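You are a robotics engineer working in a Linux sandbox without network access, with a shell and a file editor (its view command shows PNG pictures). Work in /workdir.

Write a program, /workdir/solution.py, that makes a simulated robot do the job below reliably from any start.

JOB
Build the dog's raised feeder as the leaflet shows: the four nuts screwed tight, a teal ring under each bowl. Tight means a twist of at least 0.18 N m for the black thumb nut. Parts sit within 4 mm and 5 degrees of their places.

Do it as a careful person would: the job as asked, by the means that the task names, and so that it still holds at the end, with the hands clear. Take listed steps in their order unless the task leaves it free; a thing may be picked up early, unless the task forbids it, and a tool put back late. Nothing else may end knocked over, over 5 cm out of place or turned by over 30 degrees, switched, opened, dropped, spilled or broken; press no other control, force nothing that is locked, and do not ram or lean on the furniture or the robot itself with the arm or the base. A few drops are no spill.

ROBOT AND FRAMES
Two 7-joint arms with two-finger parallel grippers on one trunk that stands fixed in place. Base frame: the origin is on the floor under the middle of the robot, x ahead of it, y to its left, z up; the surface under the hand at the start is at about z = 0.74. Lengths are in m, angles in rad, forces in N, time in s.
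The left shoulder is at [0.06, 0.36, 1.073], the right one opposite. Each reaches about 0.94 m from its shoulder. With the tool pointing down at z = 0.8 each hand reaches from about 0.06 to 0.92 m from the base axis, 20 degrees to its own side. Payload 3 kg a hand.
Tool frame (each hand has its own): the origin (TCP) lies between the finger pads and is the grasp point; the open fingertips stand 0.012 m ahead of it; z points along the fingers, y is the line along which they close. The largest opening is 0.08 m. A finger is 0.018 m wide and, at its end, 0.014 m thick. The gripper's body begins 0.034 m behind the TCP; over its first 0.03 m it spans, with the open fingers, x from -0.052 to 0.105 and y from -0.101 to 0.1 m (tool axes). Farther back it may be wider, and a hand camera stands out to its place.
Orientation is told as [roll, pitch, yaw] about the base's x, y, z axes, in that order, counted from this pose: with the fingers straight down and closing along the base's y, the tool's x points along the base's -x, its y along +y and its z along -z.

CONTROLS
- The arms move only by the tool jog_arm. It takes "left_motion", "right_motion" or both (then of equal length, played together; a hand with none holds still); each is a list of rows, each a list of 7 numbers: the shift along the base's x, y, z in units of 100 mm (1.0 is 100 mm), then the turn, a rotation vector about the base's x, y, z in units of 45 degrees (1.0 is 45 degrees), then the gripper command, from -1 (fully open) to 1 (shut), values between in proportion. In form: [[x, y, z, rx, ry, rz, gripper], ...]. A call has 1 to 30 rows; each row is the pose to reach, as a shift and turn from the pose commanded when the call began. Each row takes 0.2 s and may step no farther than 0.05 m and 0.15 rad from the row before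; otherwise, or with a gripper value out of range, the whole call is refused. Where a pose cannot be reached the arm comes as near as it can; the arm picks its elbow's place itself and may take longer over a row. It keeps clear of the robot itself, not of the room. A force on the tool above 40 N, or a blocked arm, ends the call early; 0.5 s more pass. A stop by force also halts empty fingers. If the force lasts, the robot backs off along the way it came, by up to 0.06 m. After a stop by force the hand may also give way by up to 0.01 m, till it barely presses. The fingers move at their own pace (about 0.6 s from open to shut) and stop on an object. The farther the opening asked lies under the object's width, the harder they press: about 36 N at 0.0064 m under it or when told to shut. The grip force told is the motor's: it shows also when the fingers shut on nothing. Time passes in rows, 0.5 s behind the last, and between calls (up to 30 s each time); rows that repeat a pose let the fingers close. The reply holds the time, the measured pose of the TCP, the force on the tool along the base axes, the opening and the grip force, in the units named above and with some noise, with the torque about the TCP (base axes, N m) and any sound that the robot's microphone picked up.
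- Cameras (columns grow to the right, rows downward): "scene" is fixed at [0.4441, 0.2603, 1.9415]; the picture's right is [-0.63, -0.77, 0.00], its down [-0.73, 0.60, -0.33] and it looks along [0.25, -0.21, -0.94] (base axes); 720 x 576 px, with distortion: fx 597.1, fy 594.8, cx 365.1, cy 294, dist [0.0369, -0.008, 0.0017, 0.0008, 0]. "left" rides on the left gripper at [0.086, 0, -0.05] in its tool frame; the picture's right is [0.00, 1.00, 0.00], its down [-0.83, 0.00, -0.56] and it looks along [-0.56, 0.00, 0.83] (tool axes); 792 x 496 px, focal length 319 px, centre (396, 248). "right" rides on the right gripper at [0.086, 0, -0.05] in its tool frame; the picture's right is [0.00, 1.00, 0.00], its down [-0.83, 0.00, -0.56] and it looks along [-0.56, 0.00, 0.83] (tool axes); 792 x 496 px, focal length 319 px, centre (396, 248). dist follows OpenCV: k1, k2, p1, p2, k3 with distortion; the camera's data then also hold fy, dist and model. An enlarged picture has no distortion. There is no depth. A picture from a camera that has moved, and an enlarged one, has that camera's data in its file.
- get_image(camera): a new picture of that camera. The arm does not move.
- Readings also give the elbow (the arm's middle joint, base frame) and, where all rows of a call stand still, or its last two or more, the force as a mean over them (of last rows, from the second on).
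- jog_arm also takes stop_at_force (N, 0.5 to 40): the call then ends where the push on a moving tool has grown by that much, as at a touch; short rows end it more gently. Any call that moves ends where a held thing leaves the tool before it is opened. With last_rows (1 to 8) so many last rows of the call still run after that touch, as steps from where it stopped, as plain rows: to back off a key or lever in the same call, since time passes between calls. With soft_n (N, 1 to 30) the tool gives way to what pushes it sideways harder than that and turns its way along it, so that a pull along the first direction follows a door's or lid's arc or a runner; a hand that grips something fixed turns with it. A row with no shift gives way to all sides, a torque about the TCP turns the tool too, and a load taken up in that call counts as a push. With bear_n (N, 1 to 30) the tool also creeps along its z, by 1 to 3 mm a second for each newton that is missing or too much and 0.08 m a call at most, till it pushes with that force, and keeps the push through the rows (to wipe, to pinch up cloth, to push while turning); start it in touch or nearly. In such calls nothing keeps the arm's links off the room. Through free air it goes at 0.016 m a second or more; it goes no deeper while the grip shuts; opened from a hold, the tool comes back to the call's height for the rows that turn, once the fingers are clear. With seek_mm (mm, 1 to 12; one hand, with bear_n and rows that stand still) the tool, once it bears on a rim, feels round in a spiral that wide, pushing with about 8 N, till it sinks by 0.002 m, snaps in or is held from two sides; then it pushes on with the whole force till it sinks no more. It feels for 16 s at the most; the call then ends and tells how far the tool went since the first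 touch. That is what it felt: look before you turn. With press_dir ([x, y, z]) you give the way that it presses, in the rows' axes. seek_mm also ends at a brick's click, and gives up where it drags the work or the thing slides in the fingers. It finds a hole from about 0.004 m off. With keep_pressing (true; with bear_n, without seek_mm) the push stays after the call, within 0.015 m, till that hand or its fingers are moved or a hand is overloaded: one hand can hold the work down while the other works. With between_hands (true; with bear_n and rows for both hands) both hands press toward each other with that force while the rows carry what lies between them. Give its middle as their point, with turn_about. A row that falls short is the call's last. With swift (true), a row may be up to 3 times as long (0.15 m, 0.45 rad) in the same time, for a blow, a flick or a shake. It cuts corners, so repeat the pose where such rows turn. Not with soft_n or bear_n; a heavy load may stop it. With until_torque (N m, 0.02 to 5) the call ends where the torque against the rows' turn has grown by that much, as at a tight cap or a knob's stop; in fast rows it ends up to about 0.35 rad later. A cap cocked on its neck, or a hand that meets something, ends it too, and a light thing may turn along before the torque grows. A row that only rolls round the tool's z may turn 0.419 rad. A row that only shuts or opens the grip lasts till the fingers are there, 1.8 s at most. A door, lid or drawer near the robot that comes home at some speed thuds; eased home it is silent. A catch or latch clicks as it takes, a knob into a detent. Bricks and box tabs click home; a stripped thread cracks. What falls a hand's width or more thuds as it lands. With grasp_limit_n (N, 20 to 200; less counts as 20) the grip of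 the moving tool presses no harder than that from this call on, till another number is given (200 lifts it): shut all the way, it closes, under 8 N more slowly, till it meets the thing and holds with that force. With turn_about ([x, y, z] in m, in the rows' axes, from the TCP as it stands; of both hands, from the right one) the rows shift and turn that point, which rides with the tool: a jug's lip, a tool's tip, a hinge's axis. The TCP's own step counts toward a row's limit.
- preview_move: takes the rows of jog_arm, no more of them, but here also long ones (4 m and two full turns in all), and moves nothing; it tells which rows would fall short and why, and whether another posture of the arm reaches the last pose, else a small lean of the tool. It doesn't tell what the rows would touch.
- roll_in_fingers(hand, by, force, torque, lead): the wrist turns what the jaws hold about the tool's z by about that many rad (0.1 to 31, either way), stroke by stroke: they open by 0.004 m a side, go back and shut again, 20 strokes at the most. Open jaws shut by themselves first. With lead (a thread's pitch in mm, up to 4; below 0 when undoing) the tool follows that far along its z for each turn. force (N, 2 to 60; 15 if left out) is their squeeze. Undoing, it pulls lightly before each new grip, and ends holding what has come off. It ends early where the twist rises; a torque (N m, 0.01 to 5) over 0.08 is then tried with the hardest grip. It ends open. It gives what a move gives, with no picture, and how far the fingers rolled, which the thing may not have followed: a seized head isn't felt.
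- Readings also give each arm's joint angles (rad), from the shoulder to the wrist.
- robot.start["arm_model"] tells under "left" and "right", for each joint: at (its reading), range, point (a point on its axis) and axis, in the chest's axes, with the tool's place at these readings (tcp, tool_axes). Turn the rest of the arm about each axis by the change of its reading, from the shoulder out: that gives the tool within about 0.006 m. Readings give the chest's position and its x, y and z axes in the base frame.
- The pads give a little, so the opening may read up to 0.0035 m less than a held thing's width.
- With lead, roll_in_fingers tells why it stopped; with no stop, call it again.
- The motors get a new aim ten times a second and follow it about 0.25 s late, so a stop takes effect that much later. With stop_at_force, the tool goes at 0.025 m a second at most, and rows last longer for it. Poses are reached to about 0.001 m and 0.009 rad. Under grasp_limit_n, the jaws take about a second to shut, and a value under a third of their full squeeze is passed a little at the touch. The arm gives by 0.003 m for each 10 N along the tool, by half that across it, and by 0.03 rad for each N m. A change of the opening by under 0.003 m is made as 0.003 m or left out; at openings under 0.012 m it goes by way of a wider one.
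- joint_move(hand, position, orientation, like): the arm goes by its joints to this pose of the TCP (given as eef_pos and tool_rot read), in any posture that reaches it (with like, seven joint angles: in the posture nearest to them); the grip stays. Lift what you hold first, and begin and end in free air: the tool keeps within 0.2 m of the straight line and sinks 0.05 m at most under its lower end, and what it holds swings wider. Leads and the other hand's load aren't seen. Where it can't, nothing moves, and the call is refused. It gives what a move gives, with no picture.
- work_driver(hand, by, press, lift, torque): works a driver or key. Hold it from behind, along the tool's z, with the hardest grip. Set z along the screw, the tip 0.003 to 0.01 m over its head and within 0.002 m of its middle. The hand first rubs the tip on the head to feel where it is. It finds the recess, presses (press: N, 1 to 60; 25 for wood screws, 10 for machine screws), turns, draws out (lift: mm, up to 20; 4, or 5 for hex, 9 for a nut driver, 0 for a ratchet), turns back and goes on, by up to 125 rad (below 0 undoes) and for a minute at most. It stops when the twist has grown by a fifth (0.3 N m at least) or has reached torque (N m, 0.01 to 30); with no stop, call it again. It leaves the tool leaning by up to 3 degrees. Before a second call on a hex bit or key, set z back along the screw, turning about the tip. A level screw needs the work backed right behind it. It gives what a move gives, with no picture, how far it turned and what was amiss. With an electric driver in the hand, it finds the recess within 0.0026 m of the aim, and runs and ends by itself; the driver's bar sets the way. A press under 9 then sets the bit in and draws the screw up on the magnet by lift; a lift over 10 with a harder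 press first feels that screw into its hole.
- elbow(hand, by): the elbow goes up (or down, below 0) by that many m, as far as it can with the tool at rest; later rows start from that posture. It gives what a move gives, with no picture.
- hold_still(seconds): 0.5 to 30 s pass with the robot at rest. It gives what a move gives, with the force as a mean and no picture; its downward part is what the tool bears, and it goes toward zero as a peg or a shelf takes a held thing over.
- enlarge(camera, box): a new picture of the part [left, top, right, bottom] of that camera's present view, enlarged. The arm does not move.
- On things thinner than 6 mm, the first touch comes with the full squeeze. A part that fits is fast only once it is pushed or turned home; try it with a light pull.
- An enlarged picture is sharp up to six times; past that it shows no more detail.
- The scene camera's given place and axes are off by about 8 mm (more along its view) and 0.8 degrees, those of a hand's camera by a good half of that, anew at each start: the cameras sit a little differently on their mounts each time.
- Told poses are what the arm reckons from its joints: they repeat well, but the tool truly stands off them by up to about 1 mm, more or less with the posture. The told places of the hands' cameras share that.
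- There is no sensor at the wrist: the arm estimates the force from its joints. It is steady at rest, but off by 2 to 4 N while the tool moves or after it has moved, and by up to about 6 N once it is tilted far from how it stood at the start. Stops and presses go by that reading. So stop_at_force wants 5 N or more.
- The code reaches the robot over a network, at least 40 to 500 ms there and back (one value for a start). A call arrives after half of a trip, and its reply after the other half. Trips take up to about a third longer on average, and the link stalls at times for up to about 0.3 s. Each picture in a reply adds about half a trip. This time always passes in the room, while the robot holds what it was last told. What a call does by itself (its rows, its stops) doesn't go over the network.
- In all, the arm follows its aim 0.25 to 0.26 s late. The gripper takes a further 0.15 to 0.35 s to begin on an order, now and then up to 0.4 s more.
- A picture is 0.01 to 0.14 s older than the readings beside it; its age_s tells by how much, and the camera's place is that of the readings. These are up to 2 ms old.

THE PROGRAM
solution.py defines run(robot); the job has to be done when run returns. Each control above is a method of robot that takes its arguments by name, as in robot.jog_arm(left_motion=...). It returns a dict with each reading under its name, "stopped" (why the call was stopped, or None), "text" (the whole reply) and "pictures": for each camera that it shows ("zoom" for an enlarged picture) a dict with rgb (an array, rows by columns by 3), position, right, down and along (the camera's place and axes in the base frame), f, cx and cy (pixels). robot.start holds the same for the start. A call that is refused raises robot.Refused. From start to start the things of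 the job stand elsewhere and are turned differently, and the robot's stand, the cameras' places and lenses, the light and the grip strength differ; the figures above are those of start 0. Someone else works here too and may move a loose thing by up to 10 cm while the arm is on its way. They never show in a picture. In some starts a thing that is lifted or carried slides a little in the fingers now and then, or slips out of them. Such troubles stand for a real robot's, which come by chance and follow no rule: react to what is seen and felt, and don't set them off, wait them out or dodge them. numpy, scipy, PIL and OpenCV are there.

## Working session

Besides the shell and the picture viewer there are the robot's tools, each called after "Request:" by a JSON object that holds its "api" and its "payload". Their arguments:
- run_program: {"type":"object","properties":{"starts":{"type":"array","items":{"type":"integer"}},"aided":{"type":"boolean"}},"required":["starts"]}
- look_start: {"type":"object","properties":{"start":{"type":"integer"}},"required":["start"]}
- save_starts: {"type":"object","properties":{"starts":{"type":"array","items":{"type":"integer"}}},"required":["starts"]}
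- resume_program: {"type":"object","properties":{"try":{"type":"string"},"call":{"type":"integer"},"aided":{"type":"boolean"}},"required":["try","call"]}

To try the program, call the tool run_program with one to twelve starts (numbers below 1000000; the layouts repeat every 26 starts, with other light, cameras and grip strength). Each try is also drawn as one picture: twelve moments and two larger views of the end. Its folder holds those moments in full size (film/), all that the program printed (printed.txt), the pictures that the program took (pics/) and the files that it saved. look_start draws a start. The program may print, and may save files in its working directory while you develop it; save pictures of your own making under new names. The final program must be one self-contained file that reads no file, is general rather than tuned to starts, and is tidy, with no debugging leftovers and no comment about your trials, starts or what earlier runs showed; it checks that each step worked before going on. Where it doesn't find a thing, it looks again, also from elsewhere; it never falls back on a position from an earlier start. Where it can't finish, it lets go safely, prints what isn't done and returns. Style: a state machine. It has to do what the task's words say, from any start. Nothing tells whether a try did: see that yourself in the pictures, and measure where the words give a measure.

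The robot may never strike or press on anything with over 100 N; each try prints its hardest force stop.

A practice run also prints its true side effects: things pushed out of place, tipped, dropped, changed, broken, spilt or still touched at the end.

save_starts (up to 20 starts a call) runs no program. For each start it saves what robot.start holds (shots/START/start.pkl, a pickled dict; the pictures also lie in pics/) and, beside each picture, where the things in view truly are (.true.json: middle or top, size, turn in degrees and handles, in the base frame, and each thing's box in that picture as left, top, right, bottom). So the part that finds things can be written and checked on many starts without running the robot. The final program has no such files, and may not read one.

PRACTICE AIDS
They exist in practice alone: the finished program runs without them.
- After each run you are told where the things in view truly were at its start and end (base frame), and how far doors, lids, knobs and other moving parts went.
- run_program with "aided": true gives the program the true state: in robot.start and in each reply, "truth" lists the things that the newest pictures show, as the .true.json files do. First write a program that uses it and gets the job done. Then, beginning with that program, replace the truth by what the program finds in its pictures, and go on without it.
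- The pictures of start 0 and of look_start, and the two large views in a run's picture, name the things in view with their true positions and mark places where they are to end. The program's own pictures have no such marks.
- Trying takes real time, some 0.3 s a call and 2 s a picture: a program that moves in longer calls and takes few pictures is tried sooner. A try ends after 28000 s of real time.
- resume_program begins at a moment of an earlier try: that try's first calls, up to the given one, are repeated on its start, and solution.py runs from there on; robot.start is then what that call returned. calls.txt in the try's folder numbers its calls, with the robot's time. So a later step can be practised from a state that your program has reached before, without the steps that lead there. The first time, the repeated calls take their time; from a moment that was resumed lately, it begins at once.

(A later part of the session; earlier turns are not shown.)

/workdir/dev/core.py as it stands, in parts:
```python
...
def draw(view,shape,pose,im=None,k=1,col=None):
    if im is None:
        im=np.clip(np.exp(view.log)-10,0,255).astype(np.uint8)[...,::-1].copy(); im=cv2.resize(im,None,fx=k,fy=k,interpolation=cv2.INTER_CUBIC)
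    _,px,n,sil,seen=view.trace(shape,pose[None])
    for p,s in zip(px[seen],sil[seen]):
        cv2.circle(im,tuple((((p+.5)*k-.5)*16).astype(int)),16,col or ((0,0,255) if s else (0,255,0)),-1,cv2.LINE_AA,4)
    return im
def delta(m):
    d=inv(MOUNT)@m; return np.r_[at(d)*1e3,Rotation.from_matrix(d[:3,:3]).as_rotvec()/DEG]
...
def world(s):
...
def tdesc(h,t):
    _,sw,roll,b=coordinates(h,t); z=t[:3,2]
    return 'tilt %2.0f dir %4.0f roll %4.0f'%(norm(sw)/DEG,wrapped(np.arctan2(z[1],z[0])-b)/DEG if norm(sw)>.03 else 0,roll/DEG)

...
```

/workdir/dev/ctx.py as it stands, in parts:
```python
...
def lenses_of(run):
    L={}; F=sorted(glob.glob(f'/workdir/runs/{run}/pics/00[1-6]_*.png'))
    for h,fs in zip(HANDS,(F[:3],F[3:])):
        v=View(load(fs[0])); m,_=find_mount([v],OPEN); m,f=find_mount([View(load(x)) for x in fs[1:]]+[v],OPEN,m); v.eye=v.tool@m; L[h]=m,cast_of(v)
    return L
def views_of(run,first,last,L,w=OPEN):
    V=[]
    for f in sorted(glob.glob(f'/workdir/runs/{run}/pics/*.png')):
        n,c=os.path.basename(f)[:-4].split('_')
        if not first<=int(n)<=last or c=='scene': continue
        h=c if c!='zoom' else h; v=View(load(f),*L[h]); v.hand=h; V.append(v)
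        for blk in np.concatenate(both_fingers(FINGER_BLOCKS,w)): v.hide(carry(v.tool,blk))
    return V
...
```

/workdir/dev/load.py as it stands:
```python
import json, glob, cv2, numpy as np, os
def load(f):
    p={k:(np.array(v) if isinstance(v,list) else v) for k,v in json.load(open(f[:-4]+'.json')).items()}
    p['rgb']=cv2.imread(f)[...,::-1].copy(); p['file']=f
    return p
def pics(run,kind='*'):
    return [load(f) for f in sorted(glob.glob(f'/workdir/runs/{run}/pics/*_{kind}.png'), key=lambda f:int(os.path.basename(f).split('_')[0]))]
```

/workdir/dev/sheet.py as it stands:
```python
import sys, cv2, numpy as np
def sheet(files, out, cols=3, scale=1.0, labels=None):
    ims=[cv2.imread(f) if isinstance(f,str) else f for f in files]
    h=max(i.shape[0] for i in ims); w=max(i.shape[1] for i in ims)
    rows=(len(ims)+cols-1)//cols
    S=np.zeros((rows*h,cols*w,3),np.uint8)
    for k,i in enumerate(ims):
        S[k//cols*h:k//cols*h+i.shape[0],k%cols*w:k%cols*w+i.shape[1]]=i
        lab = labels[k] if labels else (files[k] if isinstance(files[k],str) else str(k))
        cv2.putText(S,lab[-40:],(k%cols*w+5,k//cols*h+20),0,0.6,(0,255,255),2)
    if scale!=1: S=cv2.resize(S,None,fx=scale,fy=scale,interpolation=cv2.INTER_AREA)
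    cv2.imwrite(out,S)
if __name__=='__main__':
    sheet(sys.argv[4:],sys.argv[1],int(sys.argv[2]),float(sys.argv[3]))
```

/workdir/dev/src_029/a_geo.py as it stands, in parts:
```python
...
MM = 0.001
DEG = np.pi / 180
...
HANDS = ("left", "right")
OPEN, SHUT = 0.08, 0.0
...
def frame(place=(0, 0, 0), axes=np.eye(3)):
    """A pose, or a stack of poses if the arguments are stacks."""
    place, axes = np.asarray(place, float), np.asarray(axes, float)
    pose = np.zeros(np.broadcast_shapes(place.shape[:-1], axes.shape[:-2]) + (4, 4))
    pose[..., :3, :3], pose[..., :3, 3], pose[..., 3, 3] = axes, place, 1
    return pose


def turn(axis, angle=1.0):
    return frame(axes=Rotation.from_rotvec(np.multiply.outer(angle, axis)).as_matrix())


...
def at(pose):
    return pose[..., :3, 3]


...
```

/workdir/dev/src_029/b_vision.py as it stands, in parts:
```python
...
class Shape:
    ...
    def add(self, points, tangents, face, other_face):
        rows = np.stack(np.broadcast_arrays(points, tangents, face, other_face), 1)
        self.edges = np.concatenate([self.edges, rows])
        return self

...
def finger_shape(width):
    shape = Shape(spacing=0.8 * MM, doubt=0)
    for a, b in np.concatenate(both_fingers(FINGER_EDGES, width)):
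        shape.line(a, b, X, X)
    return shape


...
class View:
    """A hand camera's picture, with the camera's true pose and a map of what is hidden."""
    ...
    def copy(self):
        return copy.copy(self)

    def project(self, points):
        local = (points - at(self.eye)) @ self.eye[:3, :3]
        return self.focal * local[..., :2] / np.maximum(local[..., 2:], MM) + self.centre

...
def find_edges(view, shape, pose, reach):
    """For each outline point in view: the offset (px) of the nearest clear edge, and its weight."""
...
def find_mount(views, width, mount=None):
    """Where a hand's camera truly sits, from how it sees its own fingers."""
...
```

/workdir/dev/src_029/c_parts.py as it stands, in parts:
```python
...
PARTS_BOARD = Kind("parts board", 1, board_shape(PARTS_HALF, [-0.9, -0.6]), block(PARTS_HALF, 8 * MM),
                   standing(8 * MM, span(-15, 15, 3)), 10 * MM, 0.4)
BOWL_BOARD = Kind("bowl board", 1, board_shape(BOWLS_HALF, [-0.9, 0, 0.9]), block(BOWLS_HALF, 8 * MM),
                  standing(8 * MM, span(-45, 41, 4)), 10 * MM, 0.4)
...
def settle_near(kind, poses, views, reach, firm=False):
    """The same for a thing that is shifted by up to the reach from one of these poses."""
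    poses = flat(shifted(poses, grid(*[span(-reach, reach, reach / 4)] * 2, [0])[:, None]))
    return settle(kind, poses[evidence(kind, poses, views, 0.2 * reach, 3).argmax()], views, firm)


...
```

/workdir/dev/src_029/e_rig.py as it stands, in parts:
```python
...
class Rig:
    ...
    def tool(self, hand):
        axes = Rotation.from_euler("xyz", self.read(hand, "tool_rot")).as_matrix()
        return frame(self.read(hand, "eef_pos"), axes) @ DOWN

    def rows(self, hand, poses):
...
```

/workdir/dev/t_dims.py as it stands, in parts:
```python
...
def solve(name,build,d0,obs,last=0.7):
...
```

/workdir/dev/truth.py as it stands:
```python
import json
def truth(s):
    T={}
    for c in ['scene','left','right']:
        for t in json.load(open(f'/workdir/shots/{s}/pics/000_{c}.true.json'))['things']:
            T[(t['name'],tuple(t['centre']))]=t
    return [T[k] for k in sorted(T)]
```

View /workdir/dev/s1.png

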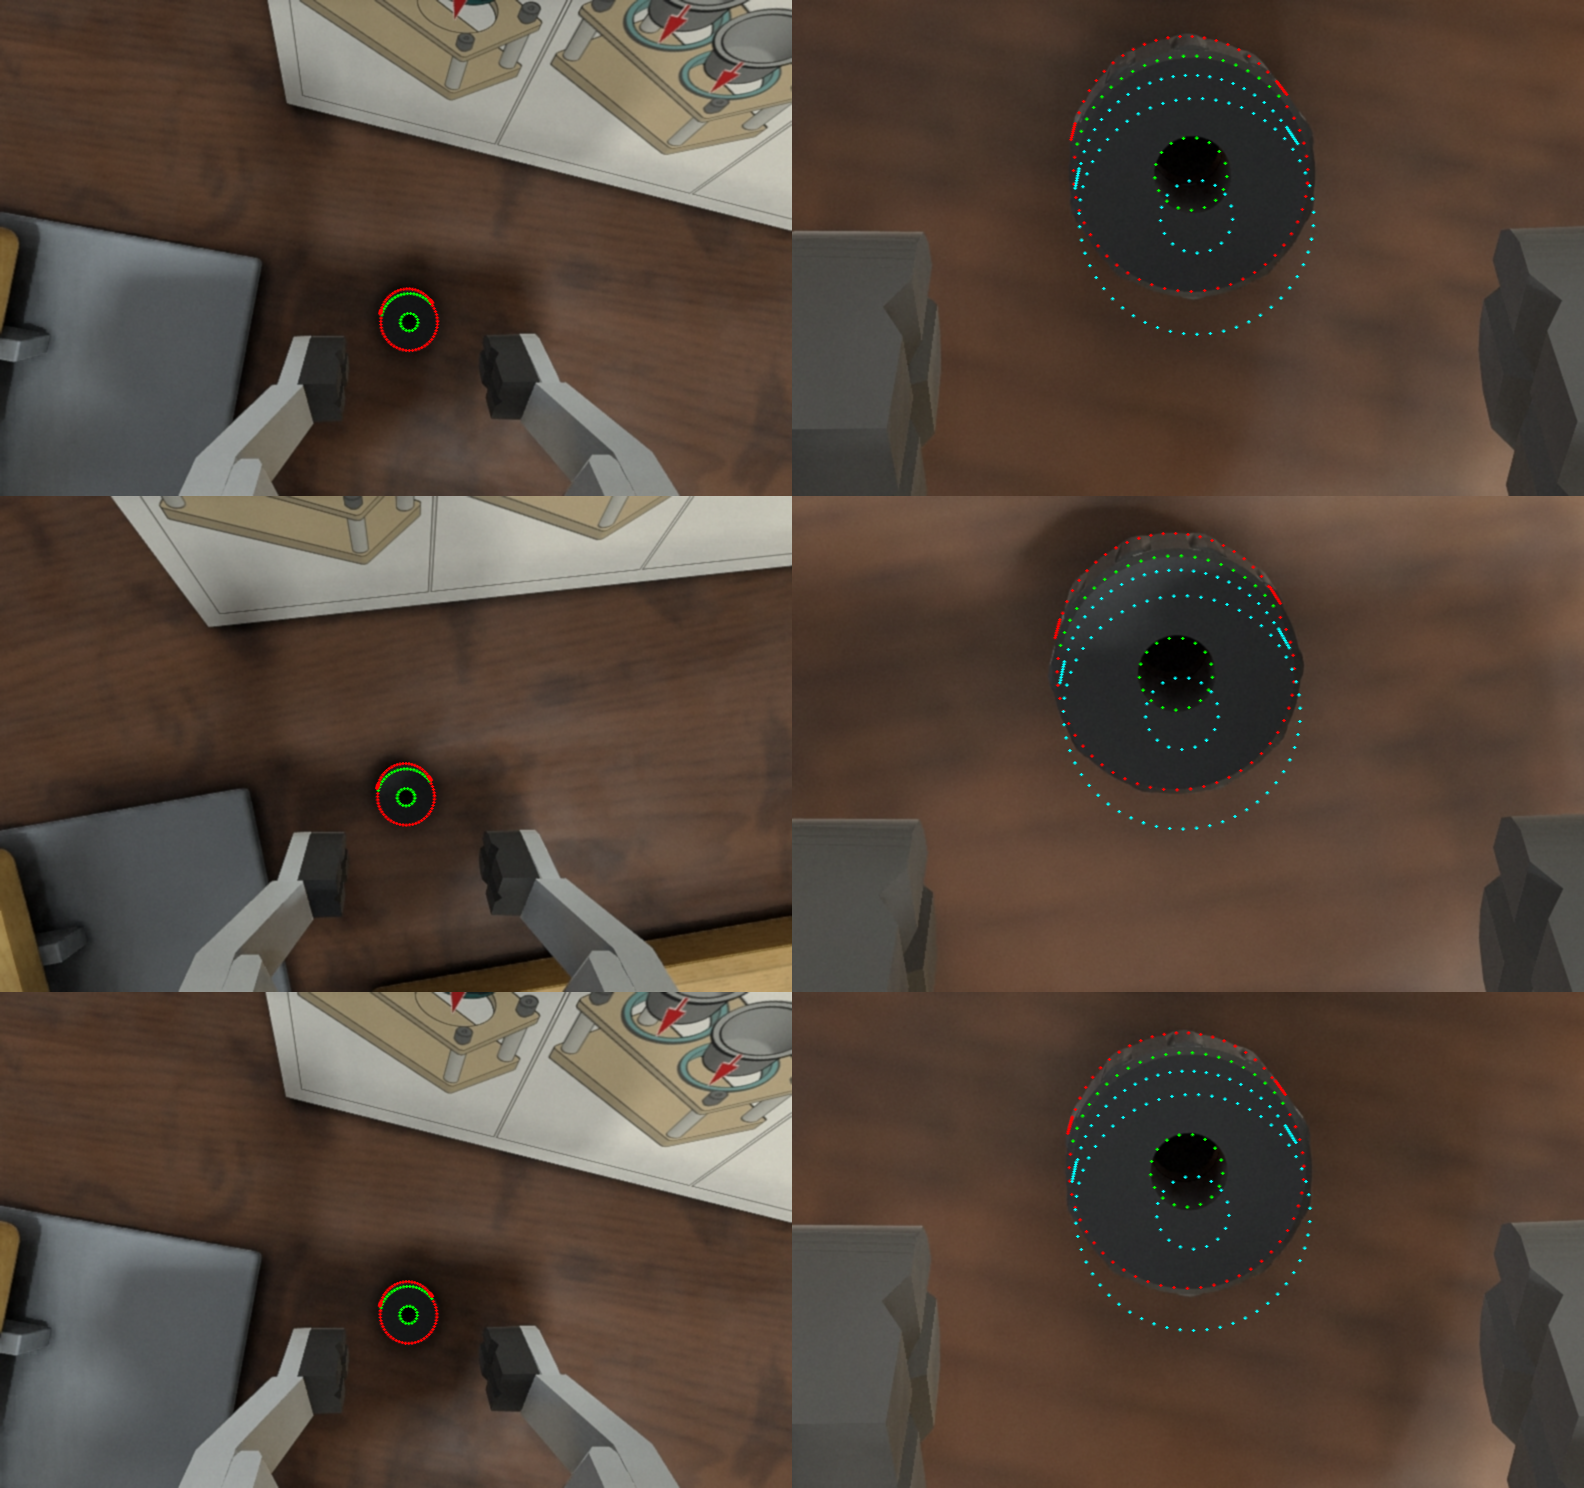

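```bash
cd /workdir/dev; export OMP_NUM_THREADS=1 OPENBLAS_NUM_THREADS=1; cat > t_188c.py <<'E'
from ctx import *
import sys
run=sys.argv[1]; F=sorted(glob.glob(f'/workdir/runs/{run}/pics/00[1-6]_*.png')); rows=[]
for h,fs in zip(HANDS,(F[:3],F[3:])):
    v=View(load(fs[0])); m,f0=find_mount([v],OPEN); print(h,'first',delta(m).round(2),f0)
    Zs=[View(load(x)) for x in fs[1:]]
    m,f=find_mount(Zs+[v],OPEN,m); print(h,delta(m).round(2),f)
    ims=[]
    for z in Zs:
        z.eye=v.tool@m; ims.append(cv2.resize(draw(z,finger_shape(OPEN),v.tool),(792,496)))
    rows.append(np.hstack(ims))
cv2.imwrite('s1.png',np.vstack(rows))
E
python t_188c.py 029_start188; sed -n 40,80p core.py
```

```text
left first [-5.8   5.22  1.13  0.26  0.24  0.43] 0.9254487853545648
left [-5.56  5.44  1.03  0.43  0.16  0.5 ] 0.8696119810466643
right first [ 5.88 -0.33 14.07 -0.06  0.15 -0.03] 0.8838409452684342
right [ 5.33 -0.46 14.11 -0.12  0.39 -0.17] 0.8341859866996963
            c=np.array(t['centre']); y=t['yaw']*DEG
            if k is BASE: pose=frame([*c[:2],BASE_TOP])@turn(Z,y+90*DEG)
            elif k is PLATE: pose=frame([*c[:2],0.772])@turn(Z,y-90*DEG)
            elif k is BOWL_BOARD: pose=frame([*c[:2],BOARD])@turn(Z,y)
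            elif k is PARTS_BOARD: continue
            elif t['tilt']>80: pose=frame(c)@turn(Y,-90*DEG)
            else: pose=frame(c)
            P.append(Part(k,pose))
            if k is PLATE: P.append(Part(PARTS_BOARD,frame([*c[:2],BOARD])@turn(Z,y)@frame([0,-0.048,0])))
    return P
def tdesc(h,t):
    _,sw,roll,b=coordinates(h,t); z=t[:3,2]
    return 'tilt %2.0f dir %4.0f roll %4.0f'%(norm(sw)/DEG,wrapped(np.arctan2(z[1],z[0])-b)/DEG if norm(sw)>.03 else 0,roll/DEG)

def survey_views(run):
    if run.startswith('011'): return [view(p,run,h) for h in HANDS for p in pics(run,h)[0:3]]
    L=pickle.load(open(f'/workdir/runs/{run}/log.pkl','rb'))['lenses']; V=[]
    for h in HANDS:
        for p in pics(run,h)[1:5]:
            v=View(p,*L[h]); V.append(v)
            for blk in np.concatenate(both_fingers(FINGER_BLOCKS,0.08)): v.hide(carry(v.tool,blk))
    return V
RUNS=sorted(r.split('/')[-1] for r in glob.glob('/workdir/runs/01[13]_*'))
```

View /workdir/dev/s1.png

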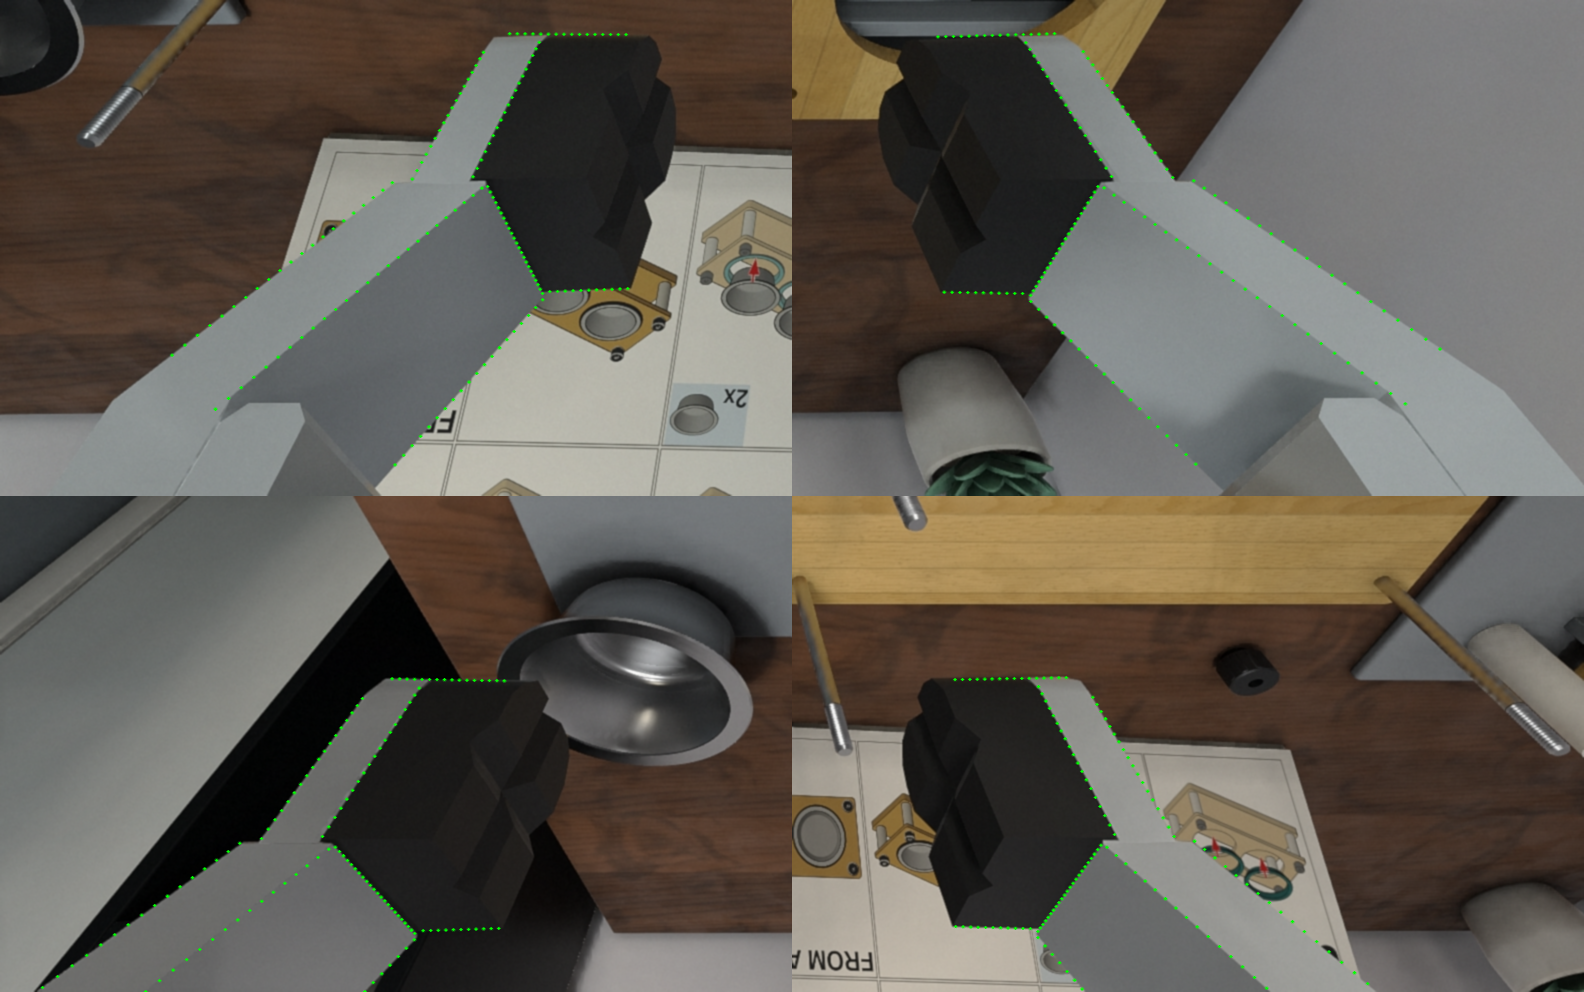

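```bash
cd /workdir/dev; export OMP_NUM_THREADS=1 OPENBLAS_NUM_THREADS=1; cat > t_err.py <<'E'
from ctx import *
import sys
for run in sys.argv[1:]:
    L=lenses_of(run); W=[p for p in world(int(run.split('start')[1])) if p.kind.small]
    print(run,*[(h,delta(L[h][0]).round(2).tolist()) for h in HANDS])
    F=sorted(glob.glob(f'/workdir/runs/{run}/pics/*.png')); done=set()
    for i,f in enumerate(F[:-1]):
        n,c=os.path.basename(f)[:-4].split('_'); n=int(n)
        if c in HANDS and 'zoom' in F[i+1] and n>10:
            V=views_of(run,n,n+1,L,0.042); t=V[0].tool
            for k,p in enumerate(W):
                if norm((at(t)-at(p.pose))[:2])<0.03 and at(t)[2]<0.89 and k not in done:
                    pose,s=settle_near(p.kind,p.pose,V,8*MM,True); done.add(k)
                    e=at(pose)-at(p.pose)
                    print('  ',n,c,p.kind.name,at(p.pose).round(3),tdesc(c,t),'err',(e*1e3).round(1),'in cam',(e@V[0].eye[:3,:3]*1e3).round(1),round(s,2))
E
python t_err.py 029_start188 029_start182 029_start185 029_start187 029_start189 2>&1 | cut -c1-220; cat ../runs/029_start188/pics/172_left.json; cat ../runs/029_start188/pics/001_left.json
```

```text
029_start188 ('left', [-5.56, 5.44, 1.03, 0.43, 0.16, 0.5]) ('right', [5.33, -0.46, 14.11, -0.12, 0.39, -0.17])
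   54 left leg [0.626 0.368 0.783] tilt  0 dir    0 roll   -1 err [-4.2  0.4 -0.5] in cam [ 0.4 -3.8 -1.9] 0.69
   80 right leg [0.61  0.112 0.775] tilt  0 dir    0 roll   -1 err [ 1.4  0.1 -0.4] in cam [-0.8  0.7  1. ] 0.98
   105 right leg [0.587 0.256 0.775] tilt 15 dir    0 roll    0 err [ 1.3  0.1 -0.5] in cam [-1.   0.2  1. ] 0.89
   131 left leg [0.901 0.361 0.783] tilt 20 dir   10 roll   10 err [-4.3 -0.9 -1.4] in cam [-0.2 -3.7 -2.7] 0.87
   172 left nut [0.929 0.22  0.75 ] tilt 35 dir   19 roll -161 err [4.6 1.4 0.2] in cam [-0.7 -4.8 -0.1] 0.96
   270 right nut [0.628 0.017 0.75 ] tilt 35 dir  -34 roll  146 err [1.5 0.1 0.1] in cam [-0.1 -1.5 -0.1] 0.82
   443 left nut [0.582 0.306 0.758] tilt  0 dir    0 roll   -4 err [-3.9  0.7 -0.4] in cam [ 0.  -3.6 -1.9] 0.93
   483 right nut [0.604 0.2   0.75 ] tilt 30 dir  -36 roll  -36 err [ 0.5 -0.5 -0.6] in cam [-0.6 -0.4  0.6] 0.89
029_start182 ('left', [-1.46, -1.89, 5.78, 0.1, 0.33, 0.09]) ('right', [5.39, -3.32, -5.73, -0.49, 0.17, -0.16])
   25 right nut [0.621 0.142 0.75 ] tilt  0 dir    0 roll   -2 err [-1.2 -1.1 -0.1] in cam [-0.1 -1.4 -0.8] 0.79
   51 left leg [0.708 0.343 0.783] tilt  0 dir    0 roll  -48 err [ 0.3 -0.5 -0.1] in cam [-0.1  0.5  0.4] 0.72
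   79 right leg [0.554 0.305 0.775] tilt 15 dir    6 roll    7 err [-1.2 -1.7 -0.1] in cam [ 0.2 -1.4 -1.5] 0.82
   107 left nut [0.631 0.226 0.75 ] tilt 10 dir  -16 roll  -17 err [ 0.5 -0.4 -0.2] in cam [-0.1  0.4  0.6] 0.77
   129 left leg [0.903 0.35  0.783] tilt 20 dir   11 roll   11 err [ 0.1 -0.7 -0. ] in cam [-0.7 -0.  -0. ] 0.93
   168 left leg [0.911 0.233 0.775] tilt 30 dir  -21 roll  -22 err [ 0.3 -0.2 -0.1] in cam [-0.   0.   0.4] 0.52
   300 left nut [0.794 0.352 0.758] tilt  0 dir    0 roll  -59 err [-0.1 -0.4  0.1] in cam [-0.3  0.3  0.1] 0.96
   341 left nut [0.566 0.234 0.75 ] tilt  5 dir  -13 roll  -16 err [ 0.4 -0.3 -0.1] in cam [-0.1  0.3  0.3] 0.86
029_start185 ('left', [0.39, -0.78, -8.66, 0.18, -0.17, -0.02]) ('right', [0.75, 1.52, -6.58, -0.39, 0.13, 0.04])
   25 left leg [0.768 0.365 0.783] tilt  0 dir    0 roll  -10 err [-0.3 -0.  -0.3] in cam [-0.1 -0.5  0.1] 0.94
   51 left nut [0.576 0.258 0.75 ] tilt  0 dir    0 roll  -39 err [-0.6  0.4  0.1] in cam [-0.2 -0.5 -0.5] 0.95
   75 left leg [0.72  0.405 0.783] tilt  0 dir    0 roll   16 err [-0.1 -0.2 -0.2] in cam [-0.2 -0.2  0.1] 0.95
   100 left leg [0.903 0.4   0.783] tilt 20 dir    8 roll    7 err [-0.2  0.  -0.4] in cam [ 0.  -0.4  0. ] 0.96
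   125 left nut [0.631 0.306 0.75 ] tilt 10 dir  -55 roll  -54 err [-0.6  0.1 -0.1] in cam [-0.4 -0.3 -0.2] 0.95
   162 left leg [0.94  0.341 0.783] tilt 35 dir   -9 roll   -9 err [-0.4 -0.1 -0.3] in cam [-0.2 -0.4 -0.3] 0.55
   187 left nut [0.934 0.221 0.75 ] tilt 45 dir   29 roll -151 err [ 0.4 -0.1  0.2] in cam [ 0.3 -0.3 -0.1] 0.92
   356 left nut [0.568 0.31  0.75 ] tilt 25 dir   16 roll   16 err [-0.5  0.8  0. ] in cam [ 0.9 -0.2 -0.3] 0.96
029_start187 ('left', [-1.69, -2.09, 3.9, 0.1, 0.14, -0.08]) ('right', [3.08, -1.71, -0.95, 0.14, 0.3, -0.24])
   25 left leg [0.768 0.399 0.783] tilt  0 dir    0 roll   -3 err [-0.3 -0.7  0. ] in cam [-0.7 -0.2 -0.2] 0.87
   53 right leg [0.583 0.16  0.775] tilt  0 dir    0 roll    5 err [-2.7  0.8 -0.4] in cam [ 2.6 -1.1 -0.2] 0.97
   80 right nut [0.634 0.16  0.75 ] tilt  0 dir    0 roll  -22 err [-2.2  1.1 -0.3] in cam [ 1.7 -1.6 -0.7] 0.88
   104 left nut [0.598 0.31  0.75 ] tilt 10 dir  -64 roll  -65 err [-0.6 -0.9 -0.1] in cam [-0.9  0.4  0.5] 0.82
   126 left leg [0.903 0.4   0.783] tilt 20 dir    7 roll    7 err [-0.5 -0.5 -0. ] in cam [-0.4 -0.4 -0.5] 0.94
   166 left nut [0.568 0.358 0.751] tilt 15 dir    1 roll    0 err [-1.5 -0.3  0.4] in cam [-0.2 -0.7 -1.3] 0.85
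   187 left leg [0.951 0.229 0.775] tilt 40 dir   19 roll   19 err [-1.2 -0.3  0.1] in cam [-0.1 -0.2 -1.2] 0.53
   277 left nut [0.55  0.434 0.75 ] tilt  0 dir    0 roll   -8 err [-0.4 -0.2  0.2] in cam [-0.2 -0.2 -0.4] 0.92
029_start189 ('left', [-0.88, 0.5, 0.04, -0.33, -0.16, 0.26]) ('right', [0.66, 1.31, 4.14, 0.03, -0.18, -0.46])
   25 left leg [0.623 0.21  0.775] tilt  0 dir    0 roll    5 err [ 0.4 -0.2 -0. ] in cam [-0.2  0.3  0.3] 0.99
   53 right nut [0.639 0.118 0.75 ] tilt  0 dir    0 roll  -30 err [ 0.7 -2.  -0.2] in cam [-2.1  0.2  0.4] 0.85
   79 left leg [0.813 0.35  0.783] tilt  5 dir  -21 roll  -19 err [ 0.3 -0.3 -0.1] in cam [-0.2  0.2  0.3] 0.56
   105 right leg [0.554 0.251 0.775] tilt 15 dir   -1 roll   -1 err [ 1.  -2.6 -0.1] in cam [-2.4 -1.  -1. ] 0.86
   133 left leg [0.903 0.35  0.783] tilt 20 dir   10 roll   10 err [ 0.4 -0.7 -0.3] in cam [-0.7 -0.   0.4] 0.9
   178 left nut [0.632 0.267 0.75 ] tilt 20 dir  -71 roll  -71 err [ 0.6  0.7 -0.2] in cam [ 0.7 -0.5 -0.3] 0.86
   281 left nut [0.554 0.187 0.75 ] tilt  0 dir    0 roll   -1 err [-0.1  0.2  0. ] in cam [ 0.1 -0.1 -0.1] 0.94
   364 right nut [0.59  0.126 0.75 ] tilt 25 dir  -43 roll  -43 err [ 0.3 -1.8 -0.2] in cam [-1.8 -0.1  0.4] 0.88
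{"position": [0.9701, 0.2287, 0.911], "right": [0.1755, -0.9845, -0.0], "down": [-0.9844, -0.1755, -0.0128], "along": [0.0126, 0.0022, -0.9999], "f": 318.7, "cx": 396.0, "cy": 248.0, "age_s": 0.031}{"position": [0.5218, 0.263, 1.0702], "right": [0.0003, 1.0, -0.0006], "down": [0.8267, 0.0001, 0.5626], "along": [0.5626, -0.0007, -0.8267], "f": 318.7, "cx": 396.0, "cy": 248.0, "age_s": 0.038}
```

```bash
cd /workdir/dev; export OMP_NUM_THREADS=1 OPENBLAS_NUM_THREADS=1; cat > t_188d.py <<'E'
from ctx import *
run='029_start188'; L=lenses_of(run); ims=[]
for n,w in ((1,.08),(8,.08),(12,.08),(16,.08),(54,.0416),(172,.0416)):
    v=View(load(f'/workdir/runs/{run}/pics/{n:03d}_left.png'),*L['left'])
    ims.append(draw(v,finger_shape(w),v.tool,k=2)[500:,300:1300])
    m,f=find_mount([v.copy()],w); print(n,delta(m).round(2),round(f,2))
cv2.imwrite('s1.png',np.vstack([np.hstack(ims[i:i+2]) for i in (0,2,4)]))
E
python t_188d.py
```

```text
1 [-5.8   5.22  1.13  0.26  0.24  0.43] 0.93
8 [-5.73  5.19  1.16  0.23  0.22  0.46] 0.91
12 [-5.8   5.25  1.13  0.28  0.25  0.44] 0.92
16 [-5.9   5.09  1.2   0.16  0.29  0.41] 0.81
54 [-5.79  5.17  1.71  0.1   0.26  0.47] 0.94
172 [-5.94  5.07  1.31  0.13  0.28  0.42] 0.99
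```

View /workdir/dev/s1.png

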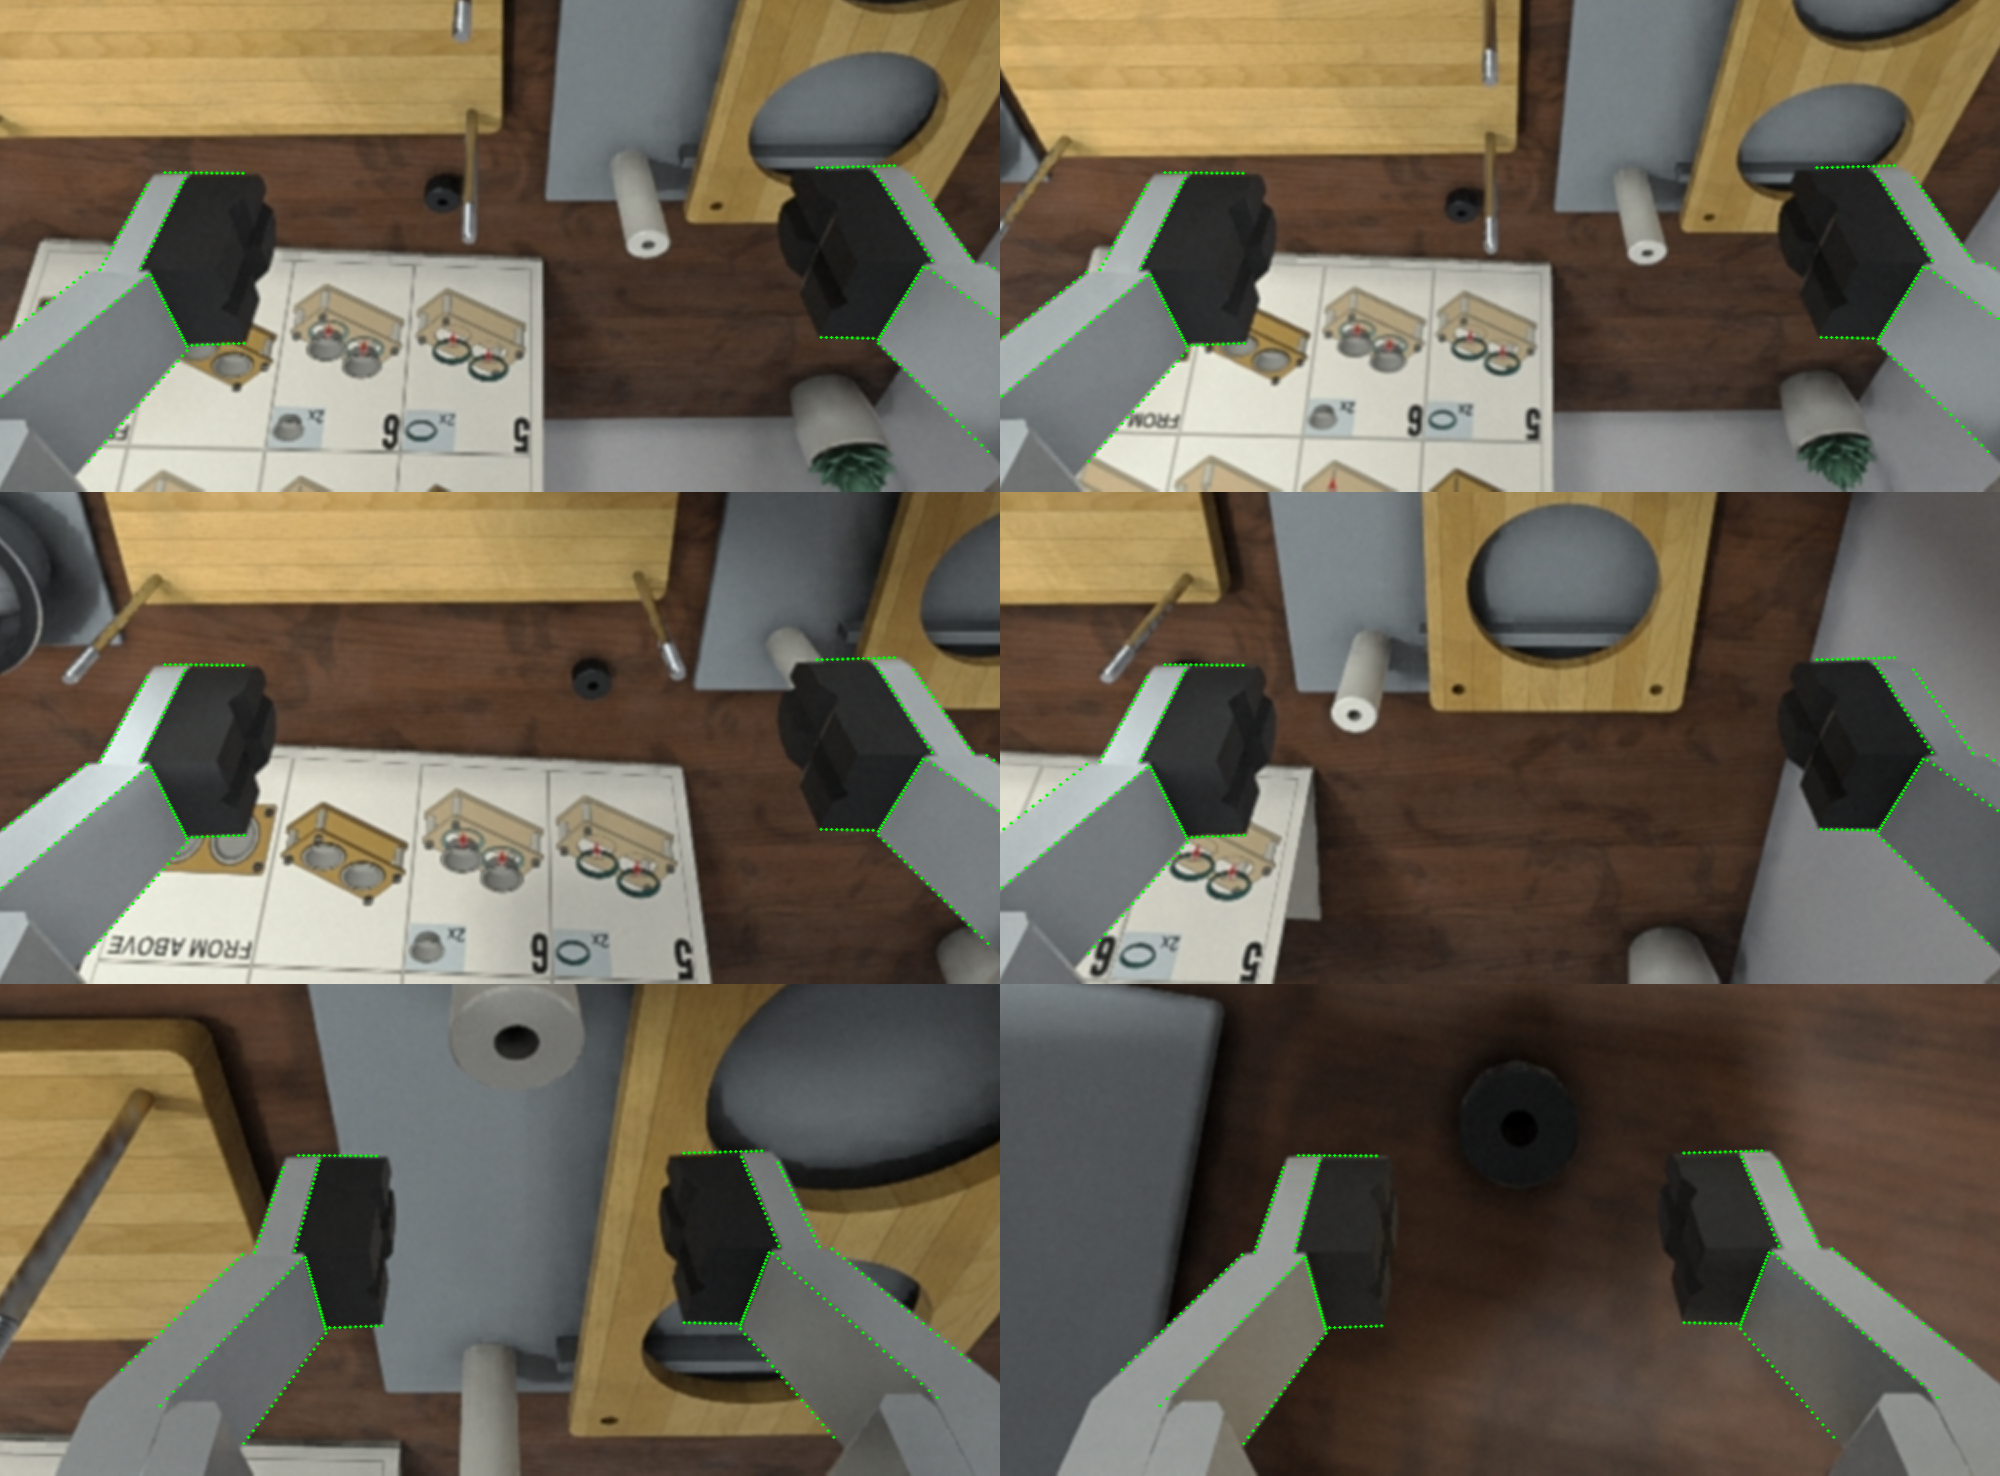

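```bash
cd /workdir/dev; export OMP_NUM_THREADS=1 OPENBLAS_NUM_THREADS=1; cat > t_eye.py <<'E'
from ctx import *
import sys
def fit_eye(V,W,reaches=(14,10,7,5,3,2,1.5,1)):
    """constant correction in the tool frame (about TCP), so that true poses lie on the edges"""
    C=np.eye(4); mounts=[inv(v.tool)@v.eye for v in V]
    for reach in reaches:
        rows=[]
        for v,m in zip(V,mounts):
            v.eye=v.tool@C@m
            for p in W:
                if not p.kind.slab or p.kind in (BOWL_BOARD,PARTS_BOARD) : 
                    if reach>5 or p.kind.slab: continue
                place,normals,offset,weight,width,scale=find_edges(v,p.kind.shape,p.pose,reach*MM)
                if not len(place): continue
                T=v.tool@C; ways=np.kron(np.eye(2),T[:3,:3])*([5*MM]*3+[DEG]*3)
                pushes=-(ways[:3].T[:,None]+np.cross(ways[3:].T[:,None],place-at(T)))
                slope=((v.project(place+1e-3*pushes)-v.project(place))*normals).sum(-1)
                rows.append(np.c_[1e3*slope.T,offset,weight/max(4,len(place)/12),width])
        R=np.concatenate(rows); S,(o,w,wd)=R[:,:6],R[:,6:].T; ch=np.zeros(6)
        for l in (.6,.4,.3,.2,.2):
            t=w/((l*wd)**2+.1+(o-S@ch)**2); ch=np.linalg.solve(S.T@(S*t[:,None])+np.eye(6),S.T@(t*o))
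        C=C@frame(ch[:3]*5*MM)@turn(ch[3:]*DEG)
    return C,np.average(abs(o-S@ch)<1,weights=w)
if __name__=='__main__':
  for run in sys.argv[1:]:
    L=lenses_of(run); W=world(int(run.split('start')[1])); n=50 if '188' in run else 21
    V=views_of(run,7,n,L)
    for h in HANDS:
        C,q=fit_eye([v for v in V if v.hand==h],W)
        print(run,h,'shift',(at(C)*1e3).round(1),'rot',(Rotation.from_matrix(C[:3,:3]).as_rotvec()/DEG).round(2),round(q,2),'| mount',delta(L[h][0]).round(1),'true',delta(C@L[h][0]).round(1))
E
python t_eye.py $(cd ../runs; ls -d 029_* 022_*) 2>&1 | cut -c1-220
```

```text
022_start158 left shift [-0.3 -0.2  0.1] rot [-0.08  0.06 -0.26] 0.92 | mount [ 0.6  0.2  3.3 -0.2 -0.1 -0.1] true [-0.   0.5  3.5 -0.2  0.1 -0.3]
022_start158 right shift [ 0.3 -0.3  0.4] rot [0.1  0.08 0.1 ] 0.91 | mount [-2.4 -0.3  4.6  0.3  0.1 -0.6] true [-2.5 -0.7  4.7  0.4 -0.  -0.6]
022_start160 left shift [-0.7  0.4  0.1] rot [-0.06 -0.03 -0.01] 0.86 | mount [-2.8 -3.2  3.6 -0.  -0.1  0.1] true [-2.4 -2.7  4.  -0.1 -0.1  0.1]
022_start160 right shift [-1.5  0.6 -0.2] rot [ 0.14 -0.02  0.25] 0.9 | mount [-1.   3.6 -1.5 -0.1  0.1 -0.2] true [ 0.1  5.  -0.8 -0.1 -0.2 -0.1]
022_start165 left shift [ 0.4 -0.5 -0. ] rot [-0.31 -0.25 -0.05] 0.9 | mount [ 4.6  2.1 -1.7 -0.2 -0.2 -0.2] true [ 3.7  1.4 -1.8 -0.5  0.1 -0.1]
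022_start165 right shift [1.7 0.4 0. ] rot [-0.12  0.05 -0.21] 0.89 | mount [ 0.1  0.4 -1.9  0.3 -0.2 -0.8] true [ 0.1 -0.9 -2.9  0.3  0.  -0.9]
022_start166 left shift [-0.1 -0.   0.2] rot [-0.14 -0.04 -0.04] 0.86 | mount [-1.3 -0.3 -1.   0.5  0.2  0. ] true [-1.5 -0.4 -0.7  0.5  0.3  0.1]
022_start166 right shift [ 0.6 -0.2 -0.2] rot [-0.06  0.13  0.04] 0.84 | mount [ 0.8 -1.5  4.3 -0.2  0.2 -0.1] true [ 0.7 -1.7  3.6 -0.1  0.3 -0. ]
022_start169 left shift [-0.2  0.  -0.2] rot [-0.09  0.01 -0.15] 0.93 | mount [-2.  -1.   3.7  0.1 -0.2  0.1] true [-2.3 -0.7  3.7  0.1 -0.   0. ]
022_start169 right shift [-0.1  2.   0.3] rot [ 0.12 -0.17  0.14] 0.94 | mount [ -2.    1.3 -10.4  -0.2   0.3  -0. ] true [  0.4   0.9 -10.   -0.4   0.1   0. ]
022_start171 left shift [ 0.4 -0.6  0.5] rot [-0.13  0.04 -0.04] 0.94 | mount [-0.6  0.5  0.7 -0.2 -0.2  0.3] true [-1.4 -0.1  0.9 -0.2 -0.1  0.3]
022_start171 right shift [1.5 1.1 0.4] rot [-0.    0.11  0.23] 0.92 | mount [-1.   0.3  1.   0.1 -0.2 -0.3] true [ 0.4 -1.   0.5  0.2 -0.3 -0.1]
022_start172 left shift [ 0.3 -0.3 -0.2] rot [-0.05  0.05  0.07] 0.87 | mount [ 0.1 -1.8  8.8 -0.2 -0.3 -0. ] true [-0.1 -1.8  8.4 -0.1 -0.3  0.1]
022_start172 right shift [ 0.9  0.9 -0.3] rot [-0.05  0.   -0.07] 0.88 | mount [-4.8 -0.4 -4.1 -0.   0.6 -0. ] true [-4.1 -0.9 -4.9 -0.   0.7 -0. ]
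022_start174 left shift [ 0.3  0.8 -0.4] rot [-0.05  0.25 -0.07] 0.9 | mount [-1.9 -0.3 -0.6  0.3 -0.3 -0.1] true [-1.2  0.  -1.3  0.6 -0.3 -0.1]
022_start174 right shift [0.2 0.2 0.4] rot [-0.    0.25  0.01] 0.89 | mount [-1.2  0.4  6.8 -0.1  0.2 -0.4] true [-1.   0.4  6.9  0.2  0.2 -0.4]
022_start178 left shift [ 0.1  0.1 -0.8] rot [-0.22  0.37 -0.2 ] 0.87 | mount [ 0.  -5.  -8.1 -0.2 -0.3 -0.3] true [-0.4 -4.1 -9.2  0.1 -0.  -0.3]
022_start178 right shift [ 0.1 -1.1  0.5] rot [0.04 0.09 0.18] 0.89 | mount [ 0.2 -0.5  1.3 -0.4  0.   0.1] true [-0.6 -0.7  1.6 -0.3 -0.1  0.2]
022_start180 left shift [ 0.2 -0.1 -0. ] rot [-0.15  0.12 -0.  ] 0.9 | mount [-0.2  0.3 -0.1 -0.1  0.1 -0.1] true [-0.4  0.3 -0.3  0.   0.2 -0.1]
022_start180 right shift [0.3 0.6 0. ] rot [0.04 0.16 0.2 ] 0.88 | mount [-1.7  0.5  7.4  0.1  0.1 -0.3] true [-0.8  0.5  7.1  0.2 -0.  -0.1]
029_start182 left shift [-0.3  0.3 -0.3] rot [-0.03  0.11 -0.12] 0.88 | mount [-1.5 -1.9  5.8  0.1  0.3  0.1] true [-1.3 -1.3  5.6  0.2  0.4  0. ]
029_start182 right shift [-1.6  1.4 -0.6] rot [ 0.01  0.23 -0.1 ] 0.85 | mount [ 5.4 -3.3 -5.7 -0.5  0.2 -0.2] true [ 6.6 -1.3 -5.5 -0.3  0.2 -0.2]
029_start185 left shift [-0.2  0.4 -0.5] rot [-0.01 -0.05  0.1 ] 0.91 | mount [ 0.4 -0.8 -8.7  0.2 -0.2 -0. ] true [ 0.9 -0.4 -8.9  0.1 -0.2  0.1]
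029_start185 right shift [ 1.1 -0.8 -0.2] rot [-0.05 -0.08  0.01] 0.88 | mount [ 0.8  1.5 -6.6 -0.4  0.1  0. ] true [-0.1  0.6 -7.3 -0.5  0.2  0.1]
029_start187 left shift [-1.   0.2 -0.1] rot [-0.04  0.13 -0.15] 0.89 | mount [-1.7 -2.1  3.9  0.1  0.1 -0.1] true [-1.7 -1.   4.3  0.2  0.3 -0.2]
029_start187 right shift [-1.9 -1.  -0.8] rot [0.03 0.07 0.09] 0.91 | mount [ 3.1 -1.7 -1.   0.1  0.3 -0.2] true [ 2.2  0.4 -0.5  0.2  0.2 -0.2]
029_start188 left shift [-3.1 -0.6 -2.3] rot [-0.12 -0.03 -0.13] 0.88 | mount [-5.6  5.4  1.   0.4  0.2  0.5] true [-6.4  9.2  0.9  0.4  0.3  0.5]
029_start188 right shift [ 1.   0.2 -0.2] rot [ 0.04 -0.04  0.1 ] 0.84 | mount [ 5.3 -0.5 14.1 -0.1  0.4 -0.2] true [ 5.7 -1.2 13.4 -0.2  0.3 -0.1]
029_start189 left shift [-0.   0.  -0.4] rot [-0.2  0.1 -0.1] 0.92 | mount [-0.9  0.5  0.  -0.3 -0.2  0.3] true [-1.2  0.9 -0.4 -0.2  0.1  0.3]
029_start189 right shift [ 0.7  2.5 -0.1] rot [ 0.12 -0.03  0.23] 0.88 | mount [ 0.7  1.3  4.1  0.  -0.2 -0.5] true [ 3.6  0.8  3.7  0.  -0.4 -0.3]
029_start190 left shift [-0.4  0.  -0.4] rot [-0.06  0.05 -0.16] 0.89 | mount [ 4.1  2.9  6.1  0.  -0.1  0. ] true [ 3.9  3.5  6.   0.1  0.1 -0.1]
029_start190 right shift [ 0.5 -0.1 -0.1] rot [0.11 0.1  0.14] 0.86 | mount [-6.9  3.3 -1.6  0.   0.3  0.2] true [-6.7  3.  -2.   0.1  0.1  0.2]
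029_start193 left shift [-1.6  0.9 -0.7] rot [ 0.23 -0.13 -0.25] 0.89 | mount [-1.7 -0.2 -3.9  0.4 -0.2  0.3] true [-1.   1.2 -3.5  0.2 -0.2 -0.1]
029_start193 right shift [-1.9  0.9 -0.2] rot [-0.   -0.02  0.01] 0.89 | mount [ 5.6 -0.3  1.1 -0.1  0.1 -0.4] true [ 6.5  1.3  1.9 -0.2  0.  -0.4]
029_start194 left shift [-0.4 -0.4  0.2] rot [-0.16  0.02 -0.18] 0.83 | mount [ 0.7  0.8 -3.1 -0.  -0.1 -0.6] true [-0.1  1.  -2.8  0.   0.1 -0.7]
029_start194 right shift [-0.5 -1.5  0.1] rot [-0.07  0.05 -0.01] 0.84 | mount [ 3.5 -4.7  2.5 -0.2  0.4 -0. ] true [ 1.9 -4.3  2.8 -0.1  0.5 -0. ]
029_start196 left shift [-0.4 -0.2 -0.3] rot [-0.11 -0.02 -0.14] 0.93 | mount [-4.3  1.1 -0.9 -0.   0.  -0. ] true [-4.8  1.5 -0.9 -0.1  0.2 -0.1]
029_start196 right shift [ 0.2 -0.8  0.1] rot [0.04 0.01 0.1 ] 0.91 | mount [-1.8  5.4  0.3 -0.2  0.6  0.2] true [-2.4  5.2  0.2 -0.1  0.5  0.3]
029_start202 left shift [0.6 0.3 0.1] rot [-0.01 -0.07 -0.02] 0.89 | mount [ 5.6  0.7 -2.6 -0.3  0.4  0.3] true [ 5.9  0.  -2.8 -0.3  0.4  0.3]
029_start202 right shift [1.1 1.3 0.2] rot [0.02 0.1  0.09] 0.86 | mount [ 2.3  2.1  2.8 -0.4  0.3  0. ] true [ 3.8  1.2  2.2 -0.3  0.3  0.1]
```

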